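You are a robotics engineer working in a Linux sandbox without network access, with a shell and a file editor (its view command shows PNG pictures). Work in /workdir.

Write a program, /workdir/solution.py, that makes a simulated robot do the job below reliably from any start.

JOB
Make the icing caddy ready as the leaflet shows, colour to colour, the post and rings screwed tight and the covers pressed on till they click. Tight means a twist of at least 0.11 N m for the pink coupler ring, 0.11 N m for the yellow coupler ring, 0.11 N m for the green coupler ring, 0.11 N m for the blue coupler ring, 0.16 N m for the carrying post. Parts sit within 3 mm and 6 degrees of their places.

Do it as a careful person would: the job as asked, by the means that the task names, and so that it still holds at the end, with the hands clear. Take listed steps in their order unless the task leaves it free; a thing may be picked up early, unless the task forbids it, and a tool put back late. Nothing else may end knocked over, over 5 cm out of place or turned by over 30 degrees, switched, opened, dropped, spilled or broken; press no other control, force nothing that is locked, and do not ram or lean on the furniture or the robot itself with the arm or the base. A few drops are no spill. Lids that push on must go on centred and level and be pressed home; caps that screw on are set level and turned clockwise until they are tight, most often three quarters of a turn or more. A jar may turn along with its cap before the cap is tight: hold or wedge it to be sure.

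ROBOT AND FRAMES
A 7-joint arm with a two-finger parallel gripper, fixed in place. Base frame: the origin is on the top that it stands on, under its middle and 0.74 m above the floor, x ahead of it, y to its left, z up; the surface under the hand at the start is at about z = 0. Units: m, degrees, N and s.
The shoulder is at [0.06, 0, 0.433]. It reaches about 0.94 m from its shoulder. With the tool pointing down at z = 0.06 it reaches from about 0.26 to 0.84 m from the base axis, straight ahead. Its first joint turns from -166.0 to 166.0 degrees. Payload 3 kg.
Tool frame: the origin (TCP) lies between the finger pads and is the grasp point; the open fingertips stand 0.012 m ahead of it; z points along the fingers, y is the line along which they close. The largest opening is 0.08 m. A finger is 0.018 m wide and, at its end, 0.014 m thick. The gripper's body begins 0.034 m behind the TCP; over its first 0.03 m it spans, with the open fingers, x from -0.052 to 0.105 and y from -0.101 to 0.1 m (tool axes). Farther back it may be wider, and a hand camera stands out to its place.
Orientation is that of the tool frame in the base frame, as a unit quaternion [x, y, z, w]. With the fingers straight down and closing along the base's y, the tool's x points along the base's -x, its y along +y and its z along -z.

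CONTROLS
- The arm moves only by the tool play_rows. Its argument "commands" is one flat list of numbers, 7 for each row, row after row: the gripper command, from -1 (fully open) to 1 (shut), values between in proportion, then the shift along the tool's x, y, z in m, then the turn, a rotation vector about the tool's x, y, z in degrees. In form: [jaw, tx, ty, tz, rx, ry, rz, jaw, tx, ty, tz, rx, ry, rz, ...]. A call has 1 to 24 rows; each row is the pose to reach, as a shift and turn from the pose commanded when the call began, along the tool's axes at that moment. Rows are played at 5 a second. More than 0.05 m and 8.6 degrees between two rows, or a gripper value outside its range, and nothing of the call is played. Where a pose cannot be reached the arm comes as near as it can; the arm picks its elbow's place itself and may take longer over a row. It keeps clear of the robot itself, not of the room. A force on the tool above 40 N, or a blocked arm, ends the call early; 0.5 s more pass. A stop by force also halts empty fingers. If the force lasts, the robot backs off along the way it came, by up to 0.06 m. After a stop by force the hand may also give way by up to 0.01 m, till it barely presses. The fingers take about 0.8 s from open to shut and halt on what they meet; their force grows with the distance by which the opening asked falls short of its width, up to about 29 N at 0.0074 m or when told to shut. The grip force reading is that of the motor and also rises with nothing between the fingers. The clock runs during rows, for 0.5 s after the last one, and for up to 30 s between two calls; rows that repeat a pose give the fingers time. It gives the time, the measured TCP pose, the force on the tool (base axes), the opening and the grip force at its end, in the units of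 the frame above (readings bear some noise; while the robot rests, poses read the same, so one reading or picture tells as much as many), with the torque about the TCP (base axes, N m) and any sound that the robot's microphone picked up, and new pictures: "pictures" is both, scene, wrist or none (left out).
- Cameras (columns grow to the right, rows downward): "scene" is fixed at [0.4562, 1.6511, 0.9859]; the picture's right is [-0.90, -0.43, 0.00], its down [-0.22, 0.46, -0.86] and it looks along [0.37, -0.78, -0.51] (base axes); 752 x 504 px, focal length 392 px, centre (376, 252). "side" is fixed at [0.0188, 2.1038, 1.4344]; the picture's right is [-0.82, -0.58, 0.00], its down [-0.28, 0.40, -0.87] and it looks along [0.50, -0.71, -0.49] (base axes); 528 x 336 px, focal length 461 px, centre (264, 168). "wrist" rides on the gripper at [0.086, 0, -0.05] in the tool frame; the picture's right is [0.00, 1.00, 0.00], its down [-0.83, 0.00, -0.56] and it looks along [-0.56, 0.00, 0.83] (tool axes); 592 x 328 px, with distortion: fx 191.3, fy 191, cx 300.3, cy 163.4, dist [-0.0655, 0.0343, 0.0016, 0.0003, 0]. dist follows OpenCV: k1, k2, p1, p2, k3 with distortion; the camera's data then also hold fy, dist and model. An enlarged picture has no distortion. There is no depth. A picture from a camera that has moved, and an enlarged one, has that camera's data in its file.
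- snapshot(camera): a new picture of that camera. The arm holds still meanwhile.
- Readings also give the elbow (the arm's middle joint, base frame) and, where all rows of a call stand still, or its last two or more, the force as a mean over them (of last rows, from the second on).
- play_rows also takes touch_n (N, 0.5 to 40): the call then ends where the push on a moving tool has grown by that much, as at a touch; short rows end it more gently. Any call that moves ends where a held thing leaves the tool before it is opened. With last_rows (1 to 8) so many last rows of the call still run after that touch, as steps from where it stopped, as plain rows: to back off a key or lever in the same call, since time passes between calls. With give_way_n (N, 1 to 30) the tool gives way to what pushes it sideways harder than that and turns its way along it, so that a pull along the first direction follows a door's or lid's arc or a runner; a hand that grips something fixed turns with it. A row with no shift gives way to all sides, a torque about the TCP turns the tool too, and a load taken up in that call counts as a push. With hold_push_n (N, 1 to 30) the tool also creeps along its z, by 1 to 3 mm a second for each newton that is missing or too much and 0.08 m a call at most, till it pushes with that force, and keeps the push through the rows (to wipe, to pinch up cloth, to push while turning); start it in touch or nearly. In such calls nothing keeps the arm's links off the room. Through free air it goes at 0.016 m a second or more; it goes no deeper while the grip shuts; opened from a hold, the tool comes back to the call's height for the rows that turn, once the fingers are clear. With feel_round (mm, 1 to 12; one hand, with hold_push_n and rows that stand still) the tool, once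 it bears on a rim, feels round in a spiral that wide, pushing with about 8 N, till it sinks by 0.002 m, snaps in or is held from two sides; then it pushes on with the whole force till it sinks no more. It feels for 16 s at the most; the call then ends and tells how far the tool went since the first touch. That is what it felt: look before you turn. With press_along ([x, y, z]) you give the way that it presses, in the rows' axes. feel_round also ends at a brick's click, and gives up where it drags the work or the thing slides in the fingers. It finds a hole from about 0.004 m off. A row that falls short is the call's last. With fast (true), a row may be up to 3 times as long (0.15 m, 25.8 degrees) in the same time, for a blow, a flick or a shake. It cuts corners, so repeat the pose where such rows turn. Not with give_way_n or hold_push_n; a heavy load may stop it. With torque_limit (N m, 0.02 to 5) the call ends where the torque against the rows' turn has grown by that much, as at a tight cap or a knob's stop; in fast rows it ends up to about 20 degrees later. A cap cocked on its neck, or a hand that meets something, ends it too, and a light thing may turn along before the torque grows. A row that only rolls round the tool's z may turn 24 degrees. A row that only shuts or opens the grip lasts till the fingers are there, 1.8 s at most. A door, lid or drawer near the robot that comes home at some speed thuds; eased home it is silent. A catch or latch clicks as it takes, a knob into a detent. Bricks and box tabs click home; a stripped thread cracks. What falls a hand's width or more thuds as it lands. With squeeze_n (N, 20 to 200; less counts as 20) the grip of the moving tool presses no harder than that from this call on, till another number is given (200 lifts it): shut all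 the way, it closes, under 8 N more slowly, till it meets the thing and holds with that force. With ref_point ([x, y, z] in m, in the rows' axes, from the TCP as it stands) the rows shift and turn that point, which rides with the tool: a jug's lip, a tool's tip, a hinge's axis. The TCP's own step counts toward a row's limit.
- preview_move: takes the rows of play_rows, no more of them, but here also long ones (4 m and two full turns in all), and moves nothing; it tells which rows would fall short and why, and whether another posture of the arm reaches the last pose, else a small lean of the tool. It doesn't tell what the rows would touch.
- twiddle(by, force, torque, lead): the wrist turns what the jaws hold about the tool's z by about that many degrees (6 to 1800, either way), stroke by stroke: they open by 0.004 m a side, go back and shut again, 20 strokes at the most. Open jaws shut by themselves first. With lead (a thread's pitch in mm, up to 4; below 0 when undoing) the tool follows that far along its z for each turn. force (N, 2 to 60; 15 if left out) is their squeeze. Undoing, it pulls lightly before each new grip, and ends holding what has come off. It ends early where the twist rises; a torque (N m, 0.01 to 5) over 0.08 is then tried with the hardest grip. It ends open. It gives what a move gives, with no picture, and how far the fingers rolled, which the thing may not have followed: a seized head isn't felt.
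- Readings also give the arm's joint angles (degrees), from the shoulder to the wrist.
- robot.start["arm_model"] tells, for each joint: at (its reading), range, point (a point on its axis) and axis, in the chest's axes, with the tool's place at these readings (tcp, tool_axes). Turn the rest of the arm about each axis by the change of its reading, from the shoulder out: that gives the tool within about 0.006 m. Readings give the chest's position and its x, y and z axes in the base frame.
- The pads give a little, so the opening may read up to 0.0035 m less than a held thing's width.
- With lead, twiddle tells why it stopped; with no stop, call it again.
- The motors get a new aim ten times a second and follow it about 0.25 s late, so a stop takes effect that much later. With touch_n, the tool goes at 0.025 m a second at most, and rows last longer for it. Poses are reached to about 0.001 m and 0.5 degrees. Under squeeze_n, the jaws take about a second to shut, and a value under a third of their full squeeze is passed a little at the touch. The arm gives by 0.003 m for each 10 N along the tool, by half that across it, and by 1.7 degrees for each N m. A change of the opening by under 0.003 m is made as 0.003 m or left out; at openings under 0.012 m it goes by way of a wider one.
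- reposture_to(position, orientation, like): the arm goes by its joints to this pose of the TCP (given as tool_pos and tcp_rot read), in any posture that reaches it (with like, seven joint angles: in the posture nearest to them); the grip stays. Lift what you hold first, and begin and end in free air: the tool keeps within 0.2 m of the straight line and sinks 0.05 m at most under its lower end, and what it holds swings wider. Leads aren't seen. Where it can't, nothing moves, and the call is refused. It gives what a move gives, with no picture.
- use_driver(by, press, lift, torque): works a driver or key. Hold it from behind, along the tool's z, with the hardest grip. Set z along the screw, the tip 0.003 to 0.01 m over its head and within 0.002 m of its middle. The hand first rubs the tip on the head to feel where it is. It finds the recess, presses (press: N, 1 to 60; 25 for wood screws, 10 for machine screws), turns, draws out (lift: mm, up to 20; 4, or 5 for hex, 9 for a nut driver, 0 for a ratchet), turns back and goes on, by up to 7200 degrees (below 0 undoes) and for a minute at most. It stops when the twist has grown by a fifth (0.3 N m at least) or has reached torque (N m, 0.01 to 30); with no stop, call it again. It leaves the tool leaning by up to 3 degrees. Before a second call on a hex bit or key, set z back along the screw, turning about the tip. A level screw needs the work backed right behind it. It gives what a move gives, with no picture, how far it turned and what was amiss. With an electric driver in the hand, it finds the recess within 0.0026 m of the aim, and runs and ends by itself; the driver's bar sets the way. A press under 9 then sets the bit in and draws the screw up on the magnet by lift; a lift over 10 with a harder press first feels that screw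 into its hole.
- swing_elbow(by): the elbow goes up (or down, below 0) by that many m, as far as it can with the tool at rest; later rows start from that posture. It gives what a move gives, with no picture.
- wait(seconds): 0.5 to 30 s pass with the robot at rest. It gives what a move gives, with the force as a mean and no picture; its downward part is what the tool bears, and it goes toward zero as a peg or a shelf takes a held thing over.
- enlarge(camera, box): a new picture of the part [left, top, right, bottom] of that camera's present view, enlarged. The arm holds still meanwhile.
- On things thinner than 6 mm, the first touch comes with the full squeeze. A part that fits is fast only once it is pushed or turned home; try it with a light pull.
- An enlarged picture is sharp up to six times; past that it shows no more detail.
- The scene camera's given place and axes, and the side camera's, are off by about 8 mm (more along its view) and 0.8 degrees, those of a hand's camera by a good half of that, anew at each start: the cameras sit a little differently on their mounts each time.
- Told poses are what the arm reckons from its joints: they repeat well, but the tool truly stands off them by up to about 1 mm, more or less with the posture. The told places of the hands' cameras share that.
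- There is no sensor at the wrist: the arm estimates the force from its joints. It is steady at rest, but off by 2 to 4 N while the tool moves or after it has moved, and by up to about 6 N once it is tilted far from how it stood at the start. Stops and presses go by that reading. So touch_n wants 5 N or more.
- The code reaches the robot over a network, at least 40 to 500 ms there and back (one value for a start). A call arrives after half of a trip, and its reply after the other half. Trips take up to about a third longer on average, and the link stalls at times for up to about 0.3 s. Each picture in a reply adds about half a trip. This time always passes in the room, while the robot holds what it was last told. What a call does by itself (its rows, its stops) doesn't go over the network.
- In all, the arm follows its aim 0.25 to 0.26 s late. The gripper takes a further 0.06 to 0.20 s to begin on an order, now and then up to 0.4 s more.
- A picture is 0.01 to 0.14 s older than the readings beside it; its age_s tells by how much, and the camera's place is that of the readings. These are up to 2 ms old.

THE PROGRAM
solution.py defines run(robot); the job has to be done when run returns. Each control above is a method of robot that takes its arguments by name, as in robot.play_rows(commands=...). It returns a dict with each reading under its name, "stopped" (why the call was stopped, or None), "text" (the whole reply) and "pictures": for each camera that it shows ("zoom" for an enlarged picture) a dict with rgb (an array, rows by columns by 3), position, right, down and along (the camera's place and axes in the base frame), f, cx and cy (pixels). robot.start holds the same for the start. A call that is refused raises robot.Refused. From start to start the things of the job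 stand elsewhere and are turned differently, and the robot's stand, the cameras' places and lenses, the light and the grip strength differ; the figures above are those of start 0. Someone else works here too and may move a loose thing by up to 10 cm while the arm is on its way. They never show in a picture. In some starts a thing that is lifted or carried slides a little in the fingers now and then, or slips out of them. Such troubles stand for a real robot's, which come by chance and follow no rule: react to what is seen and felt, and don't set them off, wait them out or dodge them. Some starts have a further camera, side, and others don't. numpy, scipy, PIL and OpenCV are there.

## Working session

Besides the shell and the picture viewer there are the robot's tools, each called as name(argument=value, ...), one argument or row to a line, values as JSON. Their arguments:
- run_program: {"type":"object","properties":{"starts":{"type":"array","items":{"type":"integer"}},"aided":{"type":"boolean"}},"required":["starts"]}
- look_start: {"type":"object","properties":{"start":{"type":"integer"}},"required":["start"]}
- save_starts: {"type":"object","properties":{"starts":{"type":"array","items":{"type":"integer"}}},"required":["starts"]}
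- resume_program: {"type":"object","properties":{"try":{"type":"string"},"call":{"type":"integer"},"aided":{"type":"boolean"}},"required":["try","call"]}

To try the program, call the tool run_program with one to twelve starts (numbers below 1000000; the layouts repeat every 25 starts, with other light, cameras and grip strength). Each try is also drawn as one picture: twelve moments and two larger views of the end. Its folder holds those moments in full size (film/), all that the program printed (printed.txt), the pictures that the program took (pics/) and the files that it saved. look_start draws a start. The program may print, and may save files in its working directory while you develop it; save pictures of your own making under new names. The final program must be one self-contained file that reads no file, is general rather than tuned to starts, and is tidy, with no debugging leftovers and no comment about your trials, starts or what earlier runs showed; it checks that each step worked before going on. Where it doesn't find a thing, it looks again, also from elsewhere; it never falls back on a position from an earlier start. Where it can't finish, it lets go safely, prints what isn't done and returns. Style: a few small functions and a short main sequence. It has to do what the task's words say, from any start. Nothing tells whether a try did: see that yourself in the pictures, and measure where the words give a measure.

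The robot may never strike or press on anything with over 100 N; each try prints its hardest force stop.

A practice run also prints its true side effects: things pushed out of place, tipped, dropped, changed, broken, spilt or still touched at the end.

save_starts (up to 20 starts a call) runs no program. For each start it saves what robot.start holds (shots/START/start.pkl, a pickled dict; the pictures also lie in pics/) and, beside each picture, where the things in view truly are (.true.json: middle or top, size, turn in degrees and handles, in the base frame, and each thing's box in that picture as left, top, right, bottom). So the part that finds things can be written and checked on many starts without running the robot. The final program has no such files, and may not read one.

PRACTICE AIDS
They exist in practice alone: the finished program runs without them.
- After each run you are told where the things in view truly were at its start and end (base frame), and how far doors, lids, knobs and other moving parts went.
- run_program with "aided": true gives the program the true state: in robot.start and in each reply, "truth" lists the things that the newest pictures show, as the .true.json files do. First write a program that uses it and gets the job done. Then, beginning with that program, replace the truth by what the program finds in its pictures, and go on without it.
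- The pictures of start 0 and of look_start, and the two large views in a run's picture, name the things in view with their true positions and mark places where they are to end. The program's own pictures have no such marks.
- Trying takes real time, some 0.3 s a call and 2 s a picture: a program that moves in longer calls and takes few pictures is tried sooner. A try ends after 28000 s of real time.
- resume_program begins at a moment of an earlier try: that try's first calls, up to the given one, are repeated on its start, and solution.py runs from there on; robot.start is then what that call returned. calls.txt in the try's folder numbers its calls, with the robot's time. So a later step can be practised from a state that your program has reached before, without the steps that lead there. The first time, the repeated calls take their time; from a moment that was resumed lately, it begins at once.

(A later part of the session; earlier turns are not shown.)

run_program(
  starts=[1,2,3,4,5,6,7,8,9,10,11,12],
)

```text
start 1: the program ran to its end; ended at 105 s after 42 calls; force stops 0; side effects: none; picture: runs/019_start1/film.png
truly, at the start (base frame, m): pink icing bottle middle [0.673, 0.025, 0.065], turned 161.0 degrees; star piping tip middle [0.618, 0.49, 0.008], turned 137.0 degrees; yellow icing bottle middle [0.846, -0.031, 0.065], turned 139.0 degrees; star piping tip middle [0.514, 0.457, 0.032], turned -117.0 degrees; green icing bottle middle [0.735, 0.11, 0.065], turned -176.0 degrees; star piping tip middle [0.73, 0.194, 0.032], turned 166.0 degrees; blue icing bottle middle [0.569, 0.091, 0.065], turned 50.0 degrees; star piping tip middle [0.503, 0.52, 0.032], turned -174.0 degrees; pink coupler ring middle [0.405, 0.271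, 0.023], turned -128.0 degrees; pink tip cover middle [0.452, 0.192, 0.028], turned 128.0 degrees; yellow coupler ring middle [0.387, 0.44, 0.023], turned 105.0 degrees; yellow tip cover middle [0.43, 0.476, 0.028], turned -46.0 degrees; green coupler ring middle [0.572, 0.371, 0.023], turned -132.0 degrees; green tip cover middle [0.423, 0.597, 0.028], turned -77.0 degrees; blue coupler ring middle [0.303, 0.486, 0.023], turned 3.0 degrees; blue tip cover middle [0.218, 0.457, 0.028], turned 144.0 degrees
truly, at the end (base frame, m): pink icing bottle middle [0.673, 0.025, 0.065], turned 161.0 degrees; star piping tip middle [0.618, 0.49, 0.008], turned 137.0 degrees; yellow icing bottle middle [0.846, -0.031, 0.065], turned 139.0 degrees; star piping tip middle [0.514, 0.457, 0.032], turned -117.0 degrees; green icing bottle middle [0.735, 0.11, 0.065], turned -176.0 degrees; star piping tip middle [0.73, 0.194, 0.032], turned 166.0 degrees; blue icing bottle middle [0.569, 0.091, 0.065], turned 50.0 degrees; star piping tip middle [0.503, 0.52, 0.032], turned -174.0 degrees; pink coupler ring middle [0.405, 0.271, 0.023], turned -128.0 degrees; pink tip cover middle [0.452, 0.192, 0.028], turned 128.0 degrees; yellow coupler ring middle [0.387, 0.44, 0.023], turned 105.0 degrees; yellow tip cover middle [0.43, 0.476, 0.028], turned -46.0 degrees; green coupler ring middle [0.572, 0.371, 0.023], turned -132.0 degrees; green tip cover middle [0.423, 0.597, 0.028], turned -77.0 degrees; blue coupler ring middle [0.303, 0.486, 0.023], turned 3.0 degrees; blue tip cover middle [0.218, 0.457, 0.028], turned 144.0 degrees
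missing []

start 2: the program ran to its end; ended at 109 s after 41 calls; force stops 0; side effects: none; picture: runs/019_start2/film.png
truly, at the start (base frame, m): pink icing bottle middle [0.569, 0.065, 0.065], turned 45.0 degrees; star piping tip middle [0.861, 0.168, 0.032], turned 144.0 degrees; yellow icing bottle middle [0.779, 0.184, 0.065], turned -152.0 degrees; star piping tip middle [0.741, 0.25, 0.032], turned -61.0 degrees; green icing bottle middle [0.787, -0.039, 0.065], turned 58.0 degrees; star piping tip middle [0.876, 0.053, 0.032], turned -179.0 degrees; blue icing bottle middle [0.689, -0.063, 0.065], turned -23.0 degrees; star piping tip middle [0.683, 0.237, 0.032], turned 46.0 degrees; pink coupler ring middle [0.516, 0.147, 0.023], turned 71.0 degrees; pink tip cover middle [0.739, 0.351, 0.014], turned 31.0 degrees; yellow coupler ring middle [0.284, 0.524, 0.023], turned 36.0 degrees; yellow tip cover middle [0.242, 0.439, 0.028], turned -145.0 degrees; green coupler ring middle [0.523, 0.438, 0.023], turned -72.0 degrees; green tip cover middle [0.513, 0.582, 0.014], turned 44.0 degrees; blue coupler ring middle [0.417, 0.619, 0.023], turned 152.0 degrees; blue tip cover middle [0.316, 0.561, 0.028], turned -140.0 degrees
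truly, at the end (base frame, m): pink icing bottle middle [0.569, 0.065, 0.065], turned 45.0 degrees; star piping tip middle [0.861, 0.168, 0.032], turned 144.0 degrees; yellow icing bottle middle [0.779, 0.184, 0.065], turned -152.0 degrees; star piping tip middle [0.741, 0.25, 0.032], turned -61.0 degrees; green icing bottle middle [0.787, -0.039, 0.065], turned 58.0 degrees; star piping tip middle [0.876, 0.053, 0.032], turned -179.0 degrees; blue icing bottle middle [0.689, -0.063, 0.065], turned -23.0 degrees; star piping tip middle [0.683, 0.237, 0.032], turned 46.0 degrees; pink coupler ring middle [0.516, 0.147, 0.023], turned 71.0 degrees; pink tip cover middle [0.739, 0.351, 0.014], turned 31.0 degrees; yellow coupler ring middle [0.284, 0.524, 0.023], turned 36.0 degrees; yellow tip cover middle [0.242, 0.439, 0.028], turned -145.0 degrees; green coupler ring middle [0.523, 0.438, 0.023], turned -72.0 degrees; green tip cover middle [0.513, 0.582, 0.014], turned 44.0 degrees; blue coupler ring middle [0.417, 0.619, 0.023], turned 152.0 degrees; blue tip cover middle [0.316, 0.561, 0.028], turned -140.0 degrees
missing []

start 3: the program ran to its end; ended at 153 s after 62 calls; force stops 0; side effects: none; picture: runs/019_start3/film.png
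truly, at the start (base frame, m): pink icing bottle middle [0.629, 0.088, 0.065], turned 106.0 degrees; star piping tip middle [0.571, 0.225, 0.032], turned -132.0 degrees; yellow icing bottle middle [0.469, 0.177, 0.065], turned -25.0 degrees; star piping tip middle [0.527, 0.361, 0.032], turned -34.0 degrees; green icing bottle middle [0.528, 0.126, 0.065], turned -127.0 degrees; star piping tip middle [0.514, 0.558, 0.008], turned -38.0 degrees; blue icing bottle middle [0.728, 0.23, 0.065], turned -90.0 degrees; star piping tip middle [0.368, 0.3, 0.032], turned -2.0 degrees; pink coupler ring middle [0.151, 0.606, 0.023], turned 60.0 degrees; pink tip cover middle [0.251, 0.762, 0.028], turned 160.0 degrees; yellow coupler ring middle [0.18, 0.665, 0.023], turned -30.0 degrees; yellow tip cover middle [0.208, 0.733, 0.028], turned -33.0 degrees; green coupler ring middle [0.237, 0.402, 0.023], turned 175.0 degrees; green tip cover middle [0.484, 0.602, 0.014], turned 43.0 degrees; blue coupler ring middle [0.091, 0.511, 0.018], turned 124.0 degrees; blue tip cover middle [0.179, 0.444, 0.027], turned -96.0 degrees
truly, at the end (base frame, m): pink icing bottle middle [0.629, 0.088, 0.065], turned 106.0 degrees; star piping tip middle [0.571, 0.225, 0.032], turned -132.0 degrees; yellow icing bottle middle [0.469, 0.177, 0.065], turned -25.0 degrees; star piping tip middle [0.527, 0.361, 0.032], turned -34.0 degrees; green icing bottle middle [0.528, 0.126, 0.065], turned -127.0 degrees; star piping tip middle [0.514, 0.558, 0.008], turned -38.0 degrees; blue icing bottle middle [0.728, 0.23, 0.065], turned -90.0 degrees; star piping tip middle [0.368, 0.3, 0.032], turned -2.0 degrees; pink coupler ring middle [0.151, 0.606, 0.023], turned 60.0 degrees; pink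 tip cover middle [0.251, 0.762, 0.028], turned 160.0 degrees; yellow coupler ring middle [0.18, 0.665, 0.023], turned -30.0 degrees; yellow tip cover middle [0.208, 0.733, 0.028], turned -33.0 degrees; green coupler ring middle [0.237, 0.402, 0.023], turned 175.0 degrees; green tip cover middle [0.484, 0.602, 0.014], turned 43.0 degrees; blue coupler ring middle [0.091, 0.511, 0.018], turned 124.0 degrees; blue tip cover middle [0.179, 0.444, 0.027], turned -96.0 degrees
missing []

start 4: the program ran to its end; ended at 98 s after 41 calls; force stops 0; side effects: none; picture: runs/019_start4/film.png
truly, at the start (base frame, m): pink icing bottle middle [0.503, 0.18, 0.065], turned -121.0 degrees; star piping tip middle [0.32, 0.323, 0.032], turned -128.0 degrees; yellow icing bottle middle [0.613, 0.382, 0.065], turned 142.0 degrees; star piping tip middle [0.737, 0.271, 0.032], turned -4.0 degrees; green icing bottle middle [0.671, -0.006, 0.022], turned -125.0 degrees; star piping tip middle [0.418, 0.613, 0.032], turned -74.0 degrees; blue icing bottle middle [0.684, 0.191, 0.065], turned -177.0 degrees; star piping tip middle [0.548, 0.53, 0.008], turned 124.0 degrees; pink coupler ring middle [0.249, 0.624, 0.023], turned -108.0 degrees; pink tip cover middle [0.368, 0.528, 0.028], turned -169.0 degrees; yellow coupler ring middle [0.321, 0.716, 0.023], turned 168.0 degrees; yellow tip cover middle [0.233, 0.406, 0.028], turned -157.0 degrees; green coupler ring middle [0.257, 0.766, 0.023], turned -70.0 degrees; green tip cover middle [0.21, 0.585, 0.028], turned 139.0 degrees; blue coupler ring middle [0.13, 0.705, 0.023], turned -145.0 degrees; blue tip cover middle [0.358, 0.289, 0.028], turned -135.0 degrees
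truly, at the end (base frame, m): pink icing bottle middle [0.503, 0.18, 0.065], turned -121.0 degrees; star piping tip middle [0.32, 0.323, 0.032], turned -128.0 degrees; yellow icing bottle middle [0.613, 0.382, 0.065], turned 142.0 degrees; star piping tip middle [0.737, 0.271, 0.032], turned -4.0 degrees; green icing bottle middle [0.671, -0.006, 0.022], turned -125.0 degrees; star piping tip middle [0.418, 0.613, 0.032], turned -74.0 degrees; blue icing bottle middle [0.684, 0.191, 0.065], turned -177.0 degrees; star piping tip middle [0.548, 0.53, 0.008], turned 124.0 degrees; pink coupler ring middle [0.249, 0.624, 0.023], turned -108.0 degrees; pink tip cover middle [0.368, 0.528, 0.028], turned -169.0 degrees; yellow coupler ring middle [0.321, 0.716, 0.023], turned 168.0 degrees; yellow tip cover middle [0.233, 0.406, 0.028], turned -157.0 degrees; green coupler ring middle [0.257, 0.766, 0.023], turned -70.0 degrees; green tip cover middle [0.21, 0.585, 0.028], turned 139.0 degrees; blue coupler ring middle [0.13, 0.705, 0.023], turned -145.0 degrees; blue tip cover middle [0.358, 0.289, 0.028], turned -135.0 degrees
missing []

start 5: the program ran to its end; ended at 119 s after 41 calls; force stops 0; side effects: none; picture: runs/019_start5/film.png
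truly, at the start (base frame, m): pink icing bottle middle [0.492, -0.556, 0.065], turned 29.0 degrees; star piping tip middle [0.457, -0.35, 0.032], turned -21.0 degrees; yellow icing bottle middle [0.718, -0.313, 0.065], turned 56.0 degrees; star piping tip middle [0.48, -0.165, 0.032], turned -108.0 degrees; green icing bottle middle [0.355, -0.456, 0.022], turned 146.0 degrees; star piping tip middle [0.469, -0.238, 0.032], turned -56.0 degrees; blue icing bottle middle [0.697, -0.393, 0.065], turned -71.0 degrees; star piping tip middle [0.634, -0.083, 0.032], turned 32.0 degrees; pink coupler ring middle [0.425, 0.098, 0.017], turned 161.0 degrees; pink tip cover middle [0.635, 0.086, 0.028], turned -177.0 degrees; yellow coupler ring middle [0.567, 0.11, 0.023], turned -67.0 degrees; yellow tip cover middle [0.774, -0.112, 0.014], turned -24.0 degrees; green coupler ring middle [0.734, 0.011, 0.023], turned 69.0 degrees; green tip cover middle [0.45, -0.023, 0.028], turned 134.0 degrees; blue coupler ring middle [0.641, 0.191, 0.023], turned 140.0 degrees; blue tip cover middle [0.781, 0.174, 0.014], turned -39.0 degrees
truly, at the end (base frame, m): pink icing bottle middle [0.492, -0.556, 0.065], turned 29.0 degrees; star piping tip middle [0.457, -0.35, 0.032], turned -21.0 degrees; yellow icing bottle middle [0.718, -0.313, 0.065], turned 56.0 degrees; star piping tip middle [0.48, -0.165, 0.032], turned -108.0 degrees; green icing bottle middle [0.355, -0.456, 0.022], turned 146.0 degrees; star piping tip middle [0.469, -0.238, 0.032], turned -56.0 degrees; blue icing bottle middle [0.697, -0.393, 0.065], turned -71.0 degrees; star piping tip middle [0.634, -0.083, 0.032], turned 32.0 degrees; pink coupler ring middle [0.425, 0.098, 0.017], turned 161.0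 degrees; pink tip cover middle [0.635, 0.086, 0.028], turned -177.0 degrees; yellow coupler ring middle [0.567, 0.11, 0.023], turned -67.0 degrees; yellow tip cover middle [0.774, -0.112, 0.014], turned -24.0 degrees; green coupler ring middle [0.734, 0.011, 0.023], turned 69.0 degrees; green tip cover middle [0.45, -0.023, 0.028], turned 134.0 degrees; blue coupler ring middle [0.641, 0.191, 0.023], turned 140.0 degrees; blue tip cover middle [0.781, 0.174, 0.014], turned -39.0 degrees
missing []

start 6: the program ran to its end; ended at 106 s after 41 calls; force stops 0; side effects: none; picture: runs/019_start6/film.png
truly, at the start (base frame, m): pink icing bottle middle [0.712, 0.58, 0.065], turned 28.0 degrees; star piping tip middle [0.2, 0.683, 0.032], turned 121.0 degrees; yellow icing bottle middle [0.776, 0.302, 0.022], turned -82.0 degrees; star piping tip middle [0.752, 0.492, 0.032], turned -102.0 degrees; green icing bottle middle [0.685, 0.393, 0.065], turned 0.0 degrees; star piping tip middle [0.124, 0.635, 0.032], turned 73.0 degrees; blue icing bottle middle [0.679, 0.483, 0.065], turned -132.0 degrees; star piping tip middle [0.424, 0.398, 0.032], turned -18.0 degrees; pink coupler ring middle [-0.008, 0.495, 0.023], turned -72.0 degrees; pink tip cover middle [0.003, 0.557, 0.028], turned 73.0 degrees; yellow coupler ring middle [0.009, 0.695, 0.017], turned 139.0 degrees; yellow tip cover middle [0.103, 0.582, 0.028], turned -107.0 degrees; green coupler ring middle [0.28, 0.658, 0.023], turned 164.0 degrees; green tip cover middle [0.292, 0.431, 0.028], turned -44.0 degrees; blue coupler ring middle [0.094, 0.467, 0.023], turned -86.0 degrees; blue tip cover middle [0.38, 0.667, 0.028], turned -66.0 degrees
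truly, at the end (base frame, m): pink icing bottle middle [0.712, 0.58, 0.065], turned 28.0 degrees; star piping tip middle [0.2, 0.683, 0.032], turned 121.0 degrees; yellow icing bottle middle [0.776, 0.302, 0.022], turned -82.0 degrees; star piping tip middle [0.752, 0.492, 0.032], turned -102.0 degrees; green icing bottle middle [0.685, 0.393, 0.065], turned 0.0 degrees; star piping tip middle [0.124, 0.635, 0.032], turned 73.0 degrees; blue icing bottle middle [0.679, 0.483, 0.065], turned -132.0 degrees; star piping tip middle [0.424, 0.398, 0.032], turned -18.0 degrees; pink coupler ring middle [-0.008, 0.495, 0.023], turned -72.0 degrees; pink tip cover middle [0.003, 0.557, 0.028], turned 73.0 degrees; yellow coupler ring middle [0.009, 0.695, 0.017], turned 139.0 degrees; yellow tip cover middle [0.103, 0.582, 0.028], turned -107.0 degrees; green coupler ring middle [0.28, 0.658, 0.023], turned 164.0 degrees; green tip cover middle [0.292, 0.431, 0.028], turned -44.0 degrees; blue coupler ring middle [0.094, 0.467, 0.023], turned -86.0 degrees; blue tip cover middle [0.38, 0.667, 0.028], turned -66.0 degrees
missing []

start 7: the program ran to its end; ended at 162 s after 63 calls; force stops 0; side effects: none; picture: runs/019_start7/film.png
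truly, at the start (base frame, m): pink icing bottle middle [0.847, -0.011, 0.065], turned 4.0 degrees; star piping tip middle [0.853, -0.091, 0.032], turned -162.0 degrees; yellow icing bottle middle [0.819, 0.116, 0.065], turned 134.0 degrees; star piping tip middle [0.757, 0.262, 0.032], turned 151.0 degrees; green icing bottle middle [0.762, -0.144, 0.065], turned -28.0 degrees; star piping tip middle [0.916, 0.049, 0.032], turned 68.0 degrees; blue icing bottle middle [0.7, -0.038, 0.065], turned -138.0 degrees; star piping tip middle [0.424, 0.24, 0.032], turned -170.0 degrees; pink coupler ring middle [0.296, 0.409, 0.023], turned 42.0 degrees; pink tip cover middle [0.362, 0.264, 0.027], turned -47.0 degrees; yellow coupler ring middle [0.59, 0.443, 0.023], turned 166.0 degrees; yellow tip cover middle [0.324, 0.482, 0.028], turned -161.0 degrees; green coupler ring middle [0.548, 0.487, 0.023], turned -180.0 degrees; green tip cover middle [0.651, 0.344, 0.028], turned 174.0 degrees; blue coupler ring middle [0.433, 0.365, 0.023], turned -12.0 degrees; blue tip cover middle [0.384, 0.512, 0.028], turned -161.0 degrees
truly, at the end (base frame, m): pink icing bottle middle [0.847, -0.011, 0.065], turned 4.0 degrees; star piping tip middle [0.853, -0.091, 0.032], turned -162.0 degrees; yellow icing bottle middle [0.819, 0.116, 0.065], turned 134.0 degrees; star piping tip middle [0.757, 0.262, 0.032], turned 151.0 degrees; green icing bottle middle [0.762, -0.144, 0.065], turned -28.0 degrees; star piping tip middle [0.916, 0.049, 0.032], turned 68.0 degrees; blue icing bottle middle [0.7, -0.038, 0.065], turned -138.0 degrees; star piping tip middle [0.424, 0.24, 0.032], turned -170.0 degrees; pink coupler ring middle [0.296, 0.409, 0.023], turned 42.0 degrees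; pink tip cover middle [0.362, 0.264, 0.027], turned -47.0 degrees; yellow coupler ring middle [0.59, 0.443, 0.023], turned 166.0 degrees; yellow tip cover middle [0.324, 0.482, 0.028], turned -161.0 degrees; green coupler ring middle [0.548, 0.487, 0.023], turned -180.0 degrees; green tip cover middle [0.651, 0.344, 0.028], turned 174.0 degrees; blue coupler ring middle [0.433, 0.365, 0.023], turned -12.0 degrees; blue tip cover middle [0.384, 0.512, 0.028], turned -161.0 degrees
missing [('bottle', 'pink')]

start 8: the program ran to its end; ended at 109 s after 41 calls; force stops 0; side effects: none; picture: runs/019_start8/film.png
truly, at the start (base frame, m): pink icing bottle middle [0.709, -0.07, 0.065], turned 101.0 degrees; star piping tip middle [0.79, 0.039, 0.032], turned -81.0 degrees; yellow icing bottle middle [0.711, 0.067, 0.065], turned 166.0 degrees; star piping tip middle [0.425, 0.132, 0.032], turned 49.0 degrees; green icing bottle middle [0.728, 0.194, 0.065], turned 170.0 degrees; star piping tip middle [0.37, 0.187, 0.032], turned 6.0 degrees; blue icing bottle middle [0.612, -0.037, 0.065], turned -173.0 degrees; star piping tip middle [0.753, 0.105, 0.032], turned 53.0 degrees; pink coupler ring middle [0.403, 0.457, 0.023], turned -118.0 degrees; pink tip cover middle [0.619, 0.331, 0.028], turned -44.0 degrees; yellow coupler ring middle [0.327, 0.248, 0.023], turned -91.0 degrees; yellow tip cover middle [0.371, 0.555, 0.028], turned 158.0 degrees; green coupler ring middle [0.258, 0.481, 0.023], turned -120.0 degrees; green tip cover middle [0.557, 0.409, 0.028], turned -111.0 degrees; blue coupler ring middle [0.242, 0.288, 0.017], turned -21.0 degrees; blue tip cover middle [0.218, 0.421, 0.028], turned -149.0 degrees
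truly, at the end (base frame, m): pink icing bottle middle [0.709, -0.07, 0.065], turned 101.0 degrees; star piping tip middle [0.79, 0.039, 0.032], turned -81.0 degrees; yellow icing bottle middle [0.711, 0.067, 0.065], turned 166.0 degrees; star piping tip middle [0.425, 0.132, 0.032], turned 49.0 degrees; green icing bottle middle [0.728, 0.194, 0.065], turned 170.0 degrees; star piping tip middle [0.37, 0.187, 0.032], turned 6.0 degrees; blue icing bottle middle [0.612, -0.037, 0.065], turned -173.0 degrees; star piping tip middle [0.753, 0.105, 0.032], turned 53.0 degrees; pink coupler ring middle [0.403, 0.457, 0.023], turned -118.0 degrees; pink tip cover middle [0.619, 0.331, 0.028], turned -44.0 degrees; yellow coupler ring middle [0.327, 0.248, 0.023], turned -91.0 degrees; yellow tip cover middle [0.371, 0.555, 0.028], turned 158.0 degrees; green coupler ring middle [0.258, 0.481, 0.023], turned -120.0 degrees; green tip cover middle [0.557, 0.409, 0.028], turned -111.0 degrees; blue coupler ring middle [0.242, 0.288, 0.017], turned -21.0 degrees; blue tip cover middle [0.218, 0.421, 0.028], turned -149.0 degrees
missing []

start 9: the program ran to its end; ended at 109 s after 41 calls; force stops 0; side effects: none; picture: runs/019_start9/film.png
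truly, at the start (base frame, m): pink icing bottle middle [0.671, 0.012, 0.065], turned -154.0 degrees; star piping tip middle [0.701, 0.279, 0.032], turned -64.0 degrees; yellow icing bottle middle [0.748, 0.107, 0.065], turned 24.0 degrees; star piping tip middle [0.557, 0.088, 0.032], turned -150.0 degrees; green icing bottle middle [0.892, 0.068, 0.065], turned 48.0 degrees; star piping tip middle [0.786, 0.21, 0.032], turned -14.0 degrees; blue icing bottle middle [0.915, -0.11, 0.022], turned 165.0 degrees; star piping tip middle [0.716, 0.196, 0.032], turned -90.0 degrees; pink coupler ring middle [0.29, 0.397, 0.023], turned -121.0 degrees; pink tip cover middle [0.375, 0.421, 0.028], turned 27.0 degrees; yellow coupler ring middle [0.523, 0.507, 0.023], turned 117.0 degrees; yellow tip cover middle [0.39, 0.285, 0.028], turned -172.0 degrees; green coupler ring middle [0.285, 0.489, 0.023], turned -81.0 degrees; green tip cover middle [0.333, 0.548, 0.028], turned -81.0 degrees; blue coupler ring middle [0.337, 0.346, 0.023], turned 171.0 degrees; blue tip cover middle [0.657, 0.346, 0.028], turned 109.0 degrees
truly, at the end (base frame, m): pink icing bottle middle [0.671, 0.012, 0.065], turned -154.0 degrees; star piping tip middle [0.701, 0.279, 0.032], turned -64.0 degrees; yellow icing bottle middle [0.748, 0.107, 0.065], turned 24.0 degrees; star piping tip middle [0.557, 0.088, 0.032], turned -150.0 degrees; green icing bottle middle [0.892, 0.068, 0.065], turned 48.0 degrees; star piping tip middle [0.786, 0.21, 0.032], turned -14.0 degrees; blue icing bottle middle [0.915, -0.11, 0.022], turned 165.0 degrees; star piping tip middle [0.716, 0.196, 0.032], turned -90.0 degrees; pink coupler ring middle [0.29, 0.397, 0.023], turned -121.0 degrees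; pink tip cover middle [0.375, 0.421, 0.028], turned 27.0 degrees; yellow coupler ring middle [0.523, 0.507, 0.023], turned 117.0 degrees; yellow tip cover middle [0.39, 0.285, 0.028], turned -172.0 degrees; green coupler ring middle [0.285, 0.489, 0.023], turned -81.0 degrees; green tip cover middle [0.333, 0.548, 0.028], turned -81.0 degrees; blue coupler ring middle [0.337, 0.346, 0.023], turned 171.0 degrees; blue tip cover middle [0.657, 0.346, 0.028], turned 109.0 degrees
missing []

start 10: the program ran to its end; ended at 115 s after 41 calls; force stops 0; side effects: none; picture: runs/019_start10/film.png
truly, at the start (base frame, m): pink icing bottle middle [0.646, 0.108, 0.065], turned 83.0 degrees; star piping tip middle [0.718, 0.3, 0.032], turned -10.0 degrees; yellow icing bottle middle [0.562, 0.461, 0.065], turned -45.0 degrees; star piping tip middle [0.558, 0.292, 0.032], turned -115.0 degrees; green icing bottle middle [0.559, 0.086, 0.065], turned 45.0 degrees; star piping tip middle [0.171, 0.563, 0.032], turned 56.0 degrees; blue icing bottle middle [0.622, 0.365, 0.065], turned -39.0 degrees; star piping tip middle [0.226, 0.594, 0.032], turned -127.0 degrees; pink coupler ring middle [0.415, 0.547, 0.023], turned 159.0 degrees; pink tip cover middle [0.284, 0.641, 0.028], turned 148.0 degrees; yellow coupler ring middle [0.329, 0.681, 0.023], turned 176.0 degrees; yellow tip cover middle [0.247, 0.425, 0.028], turned -157.0 degrees; green coupler ring middle [0.178, 0.453, 0.023], turned 135.0 degrees; green tip cover middle [0.187, 0.71, 0.028], turned -165.0 degrees; blue coupler ring middle [0.101, 0.694, 0.023], turned 12.0 degrees; blue tip cover middle [0.266, 0.742, 0.028], turned -48.0 degrees
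truly, at the end (base frame, m): pink icing bottle middle [0.646, 0.108, 0.065], turned 83.0 degrees; star piping tip middle [0.718, 0.3, 0.032], turned -10.0 degrees; yellow icing bottle middle [0.562, 0.461, 0.065], turned -45.0 degrees; star piping tip middle [0.558, 0.292, 0.032], turned -115.0 degrees; green icing bottle middle [0.559, 0.086, 0.065], turned 45.0 degrees; star piping tip middle [0.171, 0.563, 0.032], turned 56.0 degrees; blue icing bottle middle [0.622, 0.365, 0.065], turned -39.0 degrees; star piping tip middle [0.226, 0.594, 0.032], turned -127.0 degrees; pink coupler ring middle [0.415, 0.547, 0.023], turned 159.0 degrees; pink tip cover middle [0.284, 0.641, 0.028], turned 148.0 degrees; yellow coupler ring middle [0.329, 0.681, 0.023], turned 176.0 degrees; yellow tip cover middle [0.247, 0.425, 0.028], turned -157.0 degrees; green coupler ring middle [0.178, 0.453, 0.023], turned 135.0 degrees; green tip cover middle [0.187, 0.71, 0.028], turned -165.0 degrees; blue coupler ring middle [0.101, 0.694, 0.023], turned 12.0 degrees; blue tip cover middle [0.266, 0.742, 0.028], turned -48.0 degrees
missing []

start 11: the program crashed; ended at 55 s after 24 calls; force stops 0; side effects: none; picture: runs/019_start11/film.png
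truly, at the start (base frame, m): pink icing bottle middle [0.707, 0.494, 0.065], turned -123.0 degrees; star piping tip middle [0.399, 0.45, 0.032], turned -40.0 degrees; yellow icing bottle middle [0.49, 0.267, 0.065], turned -57.0 degrees; star piping tip middle [0.627, 0.47, 0.032], turned 72.0 degrees; green icing bottle middle [0.862, 0.272, 0.022], turned -75.0 degrees; star piping tip middle [0.138, 0.461, 0.032], turned -71.0 degrees; blue icing bottle middle [0.613, 0.358, 0.065], turned -94.0 degrees; star piping tip middle [0.552, 0.518, 0.032], turned -87.0 degrees; pink coupler ring middle [-0.03, 0.482, 0.023], turned -33.0 degrees; pink tip cover middle [0.03, 0.513, 0.028], turned -140.0 degrees; yellow coupler ring middle [0.092, 0.263, 0.023], turned -92.0 degrees; yellow tip cover middle [0.092, 0.523, 0.027], turned 15.0 degrees; green coupler ring middle [0.337, 0.499, 0.023], turned -129.0 degrees; green tip cover middle [0.161, 0.271, 0.028], turned -138.0 degrees; blue coupler ring middle [0.237, 0.255, 0.023], turned 178.0 degrees; blue tip cover middle [0.399, 0.511, 0.028], turned -62.0 degrees
truly, at the end (base frame, m): pink icing bottle middle [0.707, 0.494, 0.065], turned -123.0 degrees; star piping tip middle [0.399, 0.45, 0.032], turned -40.0 degrees; yellow icing bottle middle [0.49, 0.267, 0.065], turned -57.0 degrees; star piping tip middle [0.627, 0.47, 0.032], turned 72.0 degrees; green icing bottle middle [0.862, 0.272, 0.022], turned -75.0 degrees; star piping tip middle [0.138, 0.461, 0.032], turned -71.0 degrees; blue icing bottle middle [0.613, 0.358, 0.065], turned -94.0 degrees; star piping tip middle [0.552, 0.518, 0.032], turned -87.0 degrees; pink coupler ring middle [-0.03, 0.482, 0.023], turned -33.0 degrees; pink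 tip cover middle [0.03, 0.513, 0.028], turned -140.0 degrees; yellow coupler ring middle [0.092, 0.263, 0.023], turned -92.0 degrees; yellow tip cover middle [0.092, 0.523, 0.027], turned 15.0 degrees; green coupler ring middle [0.337, 0.499, 0.023], turned -129.0 degrees; green tip cover middle [0.161, 0.271, 0.028], turned -138.0 degrees; blue coupler ring middle [0.237, 0.255, 0.023], turned 178.0 degrees; blue tip cover middle [0.399, 0.511, 0.028], turned -62.0 degrees
Traceback (most recent call last):
  File "solution.py", line 1798, in run
    find_missing(cell)
    ~~~~~~~~~~~~^^^^^^
  File "solution.py", line 1643, in find_missing
    cell.survey(side)
    ~~~~~~~~~~~^^^^^^
  File "solution.py", line 1203, in survey
    self.scan(self.world.board[:3, 3], [(x, 0.01 + side * 0.05 * (-1) ** index) for index, x in enumerate(xs)])
    ~~~~~~~~~^^^^^^^^^^^^^^^^^^^^^^^^^^^^^^^^^^^^^^^^^^^^^^^^^^^^^^^^^^^^^^^^^^^^^^^^^^^^^^^^^^^^^^^^^^^^^^^^^^
  File "solution.py", line 1195, in scan
    views = [view for target in targets if (view := self.look_down(target, rolls=(0, 180), across=axes[:, 0]))]
                                                    ~~~~~~~~~~~~~~^^^^^^^^^^^^^^^^^^^^^^^^^^^^^^^^^^^^^^^^^^^
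  File "solution.py", line 1141, in look_down
    return self.look(target, [Z + slant * inward for slant in (0, 0.15, 0.3, 0.5, 0.8)], distance, size, **how)
           ~~~~~~~~~^^^^^^^^^^^^^^^^^^^^^^^^^^^^^^^^^^^^^^^^^^^^^^^^^^^^^^^^^^^^^^^^^^^^^^^^^^^^^^^^^^^^^^^^^^^
  File "solution.py", line 1135, in look
    self.travel(hands[costs.argmin()], joints[costs.argmin()])
    ~~~~~~~~~~~^^^^^^^^^^^^^^^^^^^^^^^^^^^^^^^^^^^^^^^^^^^^^^^
  File "solution.py", line 1109, in travel
    arm.swing(shifted(poses[-1], Z * max(0, 0.32 - poses[-1, 2, 3])), joints)
    ~~~~~~~~~^^^^^^^^^^^^^^^^^^^^^^^^^^^^^^^^^^^^^^^^^^^^^^^^^^^^^^^^^^^^^^^^
  File "solution.py", line 232, in swing
    self.read(self.robot.reposture_to(position=goal[:3, 3].tolist(), orientation=orientation.tolist(),
              ~~~~~~~~~~~~~~~~~~~~~~~^^^^^^^^^^^^^^^^^^^^^^^^^^^^^^^^^^^^^^^^^^^^^^^^^^^^^^^^^^^^^^^^^
  File "solution.py", line 1754, in call
    try: r = getattr(self._r, name)(**k)
             ~~~~~~~~~~~~~~~~~~~~~~^^^^^
Refused: it found no way there; nothing moved

start 12: the program ran to its end; ended at 145 s after 61 calls; force stops 0; side effects: none; picture: runs/019_start12/film.png
truly, at the start (base frame, m): pink icing bottle middle [0.589, -0.006, 0.065], turned -108.0 degrees; yellow icing bottle middle [0.722, -0.171, 0.065], turned -58.0 degrees; star piping tip middle [0.737, 0.143, 0.032], turned -52.0 degrees; green icing bottle middle [0.711, 0.03, 0.065], turned 6.0 degrees; star piping tip middle [0.692, 0.27, 0.032], turned 60.0 degrees; blue icing bottle middle [0.443, 0.139, 0.065], turned 113.0 degrees; star piping tip middle [0.559, 0.273, 0.032], turned 146.0 degrees; pink coupler ring middle [0.369, 0.206, 0.023], turned 159.0 degrees; pink tip cover middle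 [0.539, 0.432, 0.028], turned 63.0 degrees; yellow coupler ring middle [0.265, 0.444, 0.023], turned 42.0 degrees; yellow tip cover middle [0.211, 0.471, 0.028], turned -87.0 degrees; green coupler ring middle [0.383, 0.532, 0.023], turned 76.0 degrees; green tip cover middle [0.601, 0.349, 0.028], turned 180.0 degrees; blue coupler ring middle [0.296, 0.322, 0.023], turned -177.0 degrees; blue tip cover middle [0.219, 0.343, 0.028], turned -146.0 degrees; carrying post middle [0.69, -0.051, 0.029], turned 169.0 degrees
truly, at the end (base frame, m): pink icing bottle middle [0.589, -0.006, 0.065], turned -108.0 degrees; star piping tip middle [0.511, 0.083, 0.032], turned 157.0 degrees; yellow icing bottle middle [0.722, -0.171, 0.065], turned -58.0 degrees; star piping tip middle [0.737, 0.143, 0.032], turned -52.0 degrees; green icing bottle middle [0.711, 0.03, 0.065], turned 6.0 degrees; star piping tip middle [0.692, 0.27, 0.032], turned 60.0 degrees; blue icing bottle middle [0.443, 0.139, 0.065], turned 113.0 degrees; star piping tip middle [0.559, 0.273, 0.032], turned 146.0 degrees; pink coupler ring middle [0.369, 0.206, 0.023], turned 159.0 degrees; pink tip cover middle [0.539, 0.432, 0.028], turned 63.0 degrees; yellow coupler ring middle [0.265, 0.444, 0.023], turned 42.0 degrees; yellow tip cover middle [0.211, 0.471, 0.028], turned -87.0 degrees; green coupler ring middle [0.383, 0.532, 0.023], turned 76.0 degrees; green tip cover middle [0.601, 0.349, 0.028], turned 180.0 degrees; blue coupler ring middle [0.296, 0.322, 0.023], turned -177.0 degrees; blue tip cover middle [0.219, 0.343, 0.028], turned -146.0 degrees
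missing []
```

```bash
cd /workdir && wc -l src/*.py && cat build.sh res.sh final.sh sl.sh dev.py exp4.py
```

```text
  112 src/a_geom.py
  143 src/b_arm.py
  169 src/c_shapes.py
  240 src/d_view.py
  141 src/e_world.py
  100 src/f_plan.py
  154 src/g_find.py
  147 src/h_cell.py
  133 src/i_move.py
  116 src/j_hand.py
  176 src/k_seat.py
  104 src/l_main.py
 1735 total
#!/bin/bash
cat "$@" > /workdir/solution.py
#!/bin/bash
# res.sh statefile [exp.py] : build with embedded state
cat src/[a-z]_*.py dev.py > solution.py
python3 -c "
import base64,zlib,sys
print('STATE = pickle.loads(zlib.decompress(base64.b64decode(%r)))'%base64.b64encode(zlib.compress(open('$1','rb').read())))" >> solution.py
[ -n "$2" ] && cat $2 >> solution.py
true
#!/bin/bash
# final build: strips "#D" lines, replaces "#F" lines
cat src/[a-z]_*.py | grep -v '#D$' | sed -E 's/^( *).*#F (.*)$/\1\2/' > ${1:-solution.py}
#!/bin/bash
# short log: sl.sh RUN  (only what is unusual)
d=$(ls -d runs/$1* | head -1); echo "== $d"
python3 - $d/log.txt <<'PY'
import sys,re
L=open(sys.argv[1]).read().split('\n'); last=''
for l in L:
    t=l.split()
    if len(t)<2: continue
    k=t[1]; s=None
    num=lambda x:[float(v) for v in re.findall(r'-?\d+\.?\d*(?:e-?\+?\d+)?',x)]
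    if k.startswith('#'):
        last=k
        l=re.sub(r'stops so far: \d+(, the hardest at \d+ N)?|mean force: \[[^]]*\]|; the commanded pose.*| T \[[^]]*\]','',l)
        if re.search('leant|blocked|passed its limit|REFUSED|left the tool|thud|crack|felt|short|repo|swin',l): s=l
    elif k=='TROUBLE': s=l[:110]
    elif k in('found','refit','grip','seated','support','caddy'):
        q,e=num(l[7:])[:2]
        if q<0.5: s=l
        if k=='grip' and max(map(abs,num(l[7:])[2:8]))>5: s=l
    elif k=='PLAN':
        if 'None' in l or num(l[7:])[0]>5: s=l
    elif k=='felt': s=l
    elif k=='twist' and not 0.2<num(l[7:])[0]<0.5: s=l
    elif k=='touch' and abs(num(l[7:])[2])>2.5: s=l
    if s: print(last if not k.startswith('#') else '',re.sub(r' +',' ',s)[:200])
print('real time',L[-2].split()[0])
PY


# ---- development helpers
import pickle, time, base64, zlib
np.set_printoptions(precision=2, suppress=True, linewidth=200)
_T0 = time.time()
def dbg(*a):
    with open('log.txt', 'a') as f:
        print('%6.0f' % (time.time() - _T0), *['%.3g' % x if isinstance(x, (float, np.floating)) else x for x in a], file=f)
class Logged:
    def __init__(self, robot):
        self._r, self.start, self.Refused, self.n = robot, robot.start, robot.Refused, 0
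    def __getattr__(self, name):
        def call(**k):
            self.n += 1
            short = {a: b for a, b in k.items() if a not in ('commands', 'position', 'orientation', 'like', 'box', 'camera')}
            if 'commands' in k:
                c = np.array(k['commands']).reshape(-1, 7); short = f"{len(c)}r j{c[-1,0]:.2f} {(c[-1,1:4]*1e3).round(1)} {c[-1,4:].round(1)} {short or ''}"
            try: r = getattr(self._r, name)(**k)
            except self.Refused as e:
                dbg(f'#{self.n}', name, short, 'REFUSED', e); raise
            if name == 'enlarge': dbg(f'#{self.n} pic'); return r
            extra = [l for l in r['text'].split('\n') if not l.split(':')[0].strip() in ('clock','tool_pos','tcp_rot','ft_force','ft_torque','width','finger_force','joint angles','elbow','chest position','chest axes',"joints allow a turn about the tool's z of")]
            dbg(f'#{self.n}', name[:4], short, '-> t%.1f' % r['clock'], (np.array(r['tool_pos'])*1e3).round(1), 'F', r['ft_force'], 'T', r['ft_torque'], 'w%.1f' % (r['width']*1e3), 'q', np.round(r['joint angles']).astype(int), ' | '.join(extra))
            return r
        return call
def _plain(p): return {k: v for k, v in p.__dict__.items() if k != 'shape'}
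def save_state(cell, name, **more):
    w = cell.world
    if w is None or cell.robot is None: return
    a, p = cell.arm, cell.plan
    st = dict(kin=a.kinematics.__dict__, mount=cell.mount.__dict__, jaw=a.jaw, sounds=a.sounds, aim=a.aim, tool=a.tool, joints=a.joints, width=a.width, caddy=w.caddy, leaflet=w.leaflet, hue=w.hue, pockets=w.pockets, n=cell.robot.n,
              parts=[_plain(q) for q in w.parts], blanks=[_plain(q) for q in w.blanks], held=w.parts.index(cell.held) if cell.held else None, grip=cell.grip, more=more,
              plan=p and (p.cost, (p.grip.frame, p.grip.width, p.grip.tilt, p.grip.cost), tuple(p.pick), tuple(p.put), p.place))
    pickle.dump(st, open(f'state_{cell.robot.n:04d}.pkl', 'wb')); dbg('STATE', cell.robot.n)
def load_state(cls, robot, st):
    cell = cls.__new__(cls); cell.robot = robot
    arm = cell.arm = Arm.__new__(Arm); arm.robot = robot; arm.kinematics = Kinematics.__new__(Kinematics); arm.kinematics.__dict__ = {'shunned': [], **st['kin']}
    arm.jaw, arm.sounds, arm.aim, arm.tool, arm.joints, arm.width = [st.get(k) for k in ('jaw', 'sounds', 'aim', 'tool', 'joints', 'width')]
    if robot is not None:
        robot.n = st['n']; arm.sounds = arm.sounds or ''
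        arm.read(robot.start if 'tool_pos' in robot.start else robot.wait(seconds=0.5))
    cell.mount = Mount.__new__(Mount); cell.mount.__dict__ = st['mount']
    w = cell.world = World(st['caddy'], st['leaflet'], st['hue'], st.get('pockets', dict(zip(COLOURS, POCKETS))))
    for name in ('parts', 'blanks'):
        for d in st.get(name, []):
            p = Part(d['kind'], d['colour'], d['frame']); p.__dict__.update(d); getattr(w, name).append(p)
    cell.held = None if st['held'] is None else w.parts[st['held']]; cell.grip = st['grip']; p = st.get('plan')
    cell.plan = p and Plan(p[0], cell.held, Grip(*p[1]), Hold(*p[2]), Hold(*p[3]), p[4])
    return cell
STATE = None
def resumed(robot):
    if STATE is None: return Cell(robot)
    cell = load_state(Cell, robot, STATE)
    if STATE['more'].get('upset'): recover(cell)
    return cell

def run(robot):
    robot = Logged(robot)
    cell = Cell(robot)
    cell.find_bearings()
    dbg('mount', cell.mount.correction[:3, 3] * 1e3, turn_between(np.eye(4), cell.mount.correction), cell.world.pockets, cell.world.hue)
    find_missing(cell)
    cell.arm.play([cell.arm.tool])
    dbg('missing', cell.missing())
    print('missing', cell.missing())
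    save_state(cell, 'survey')
```

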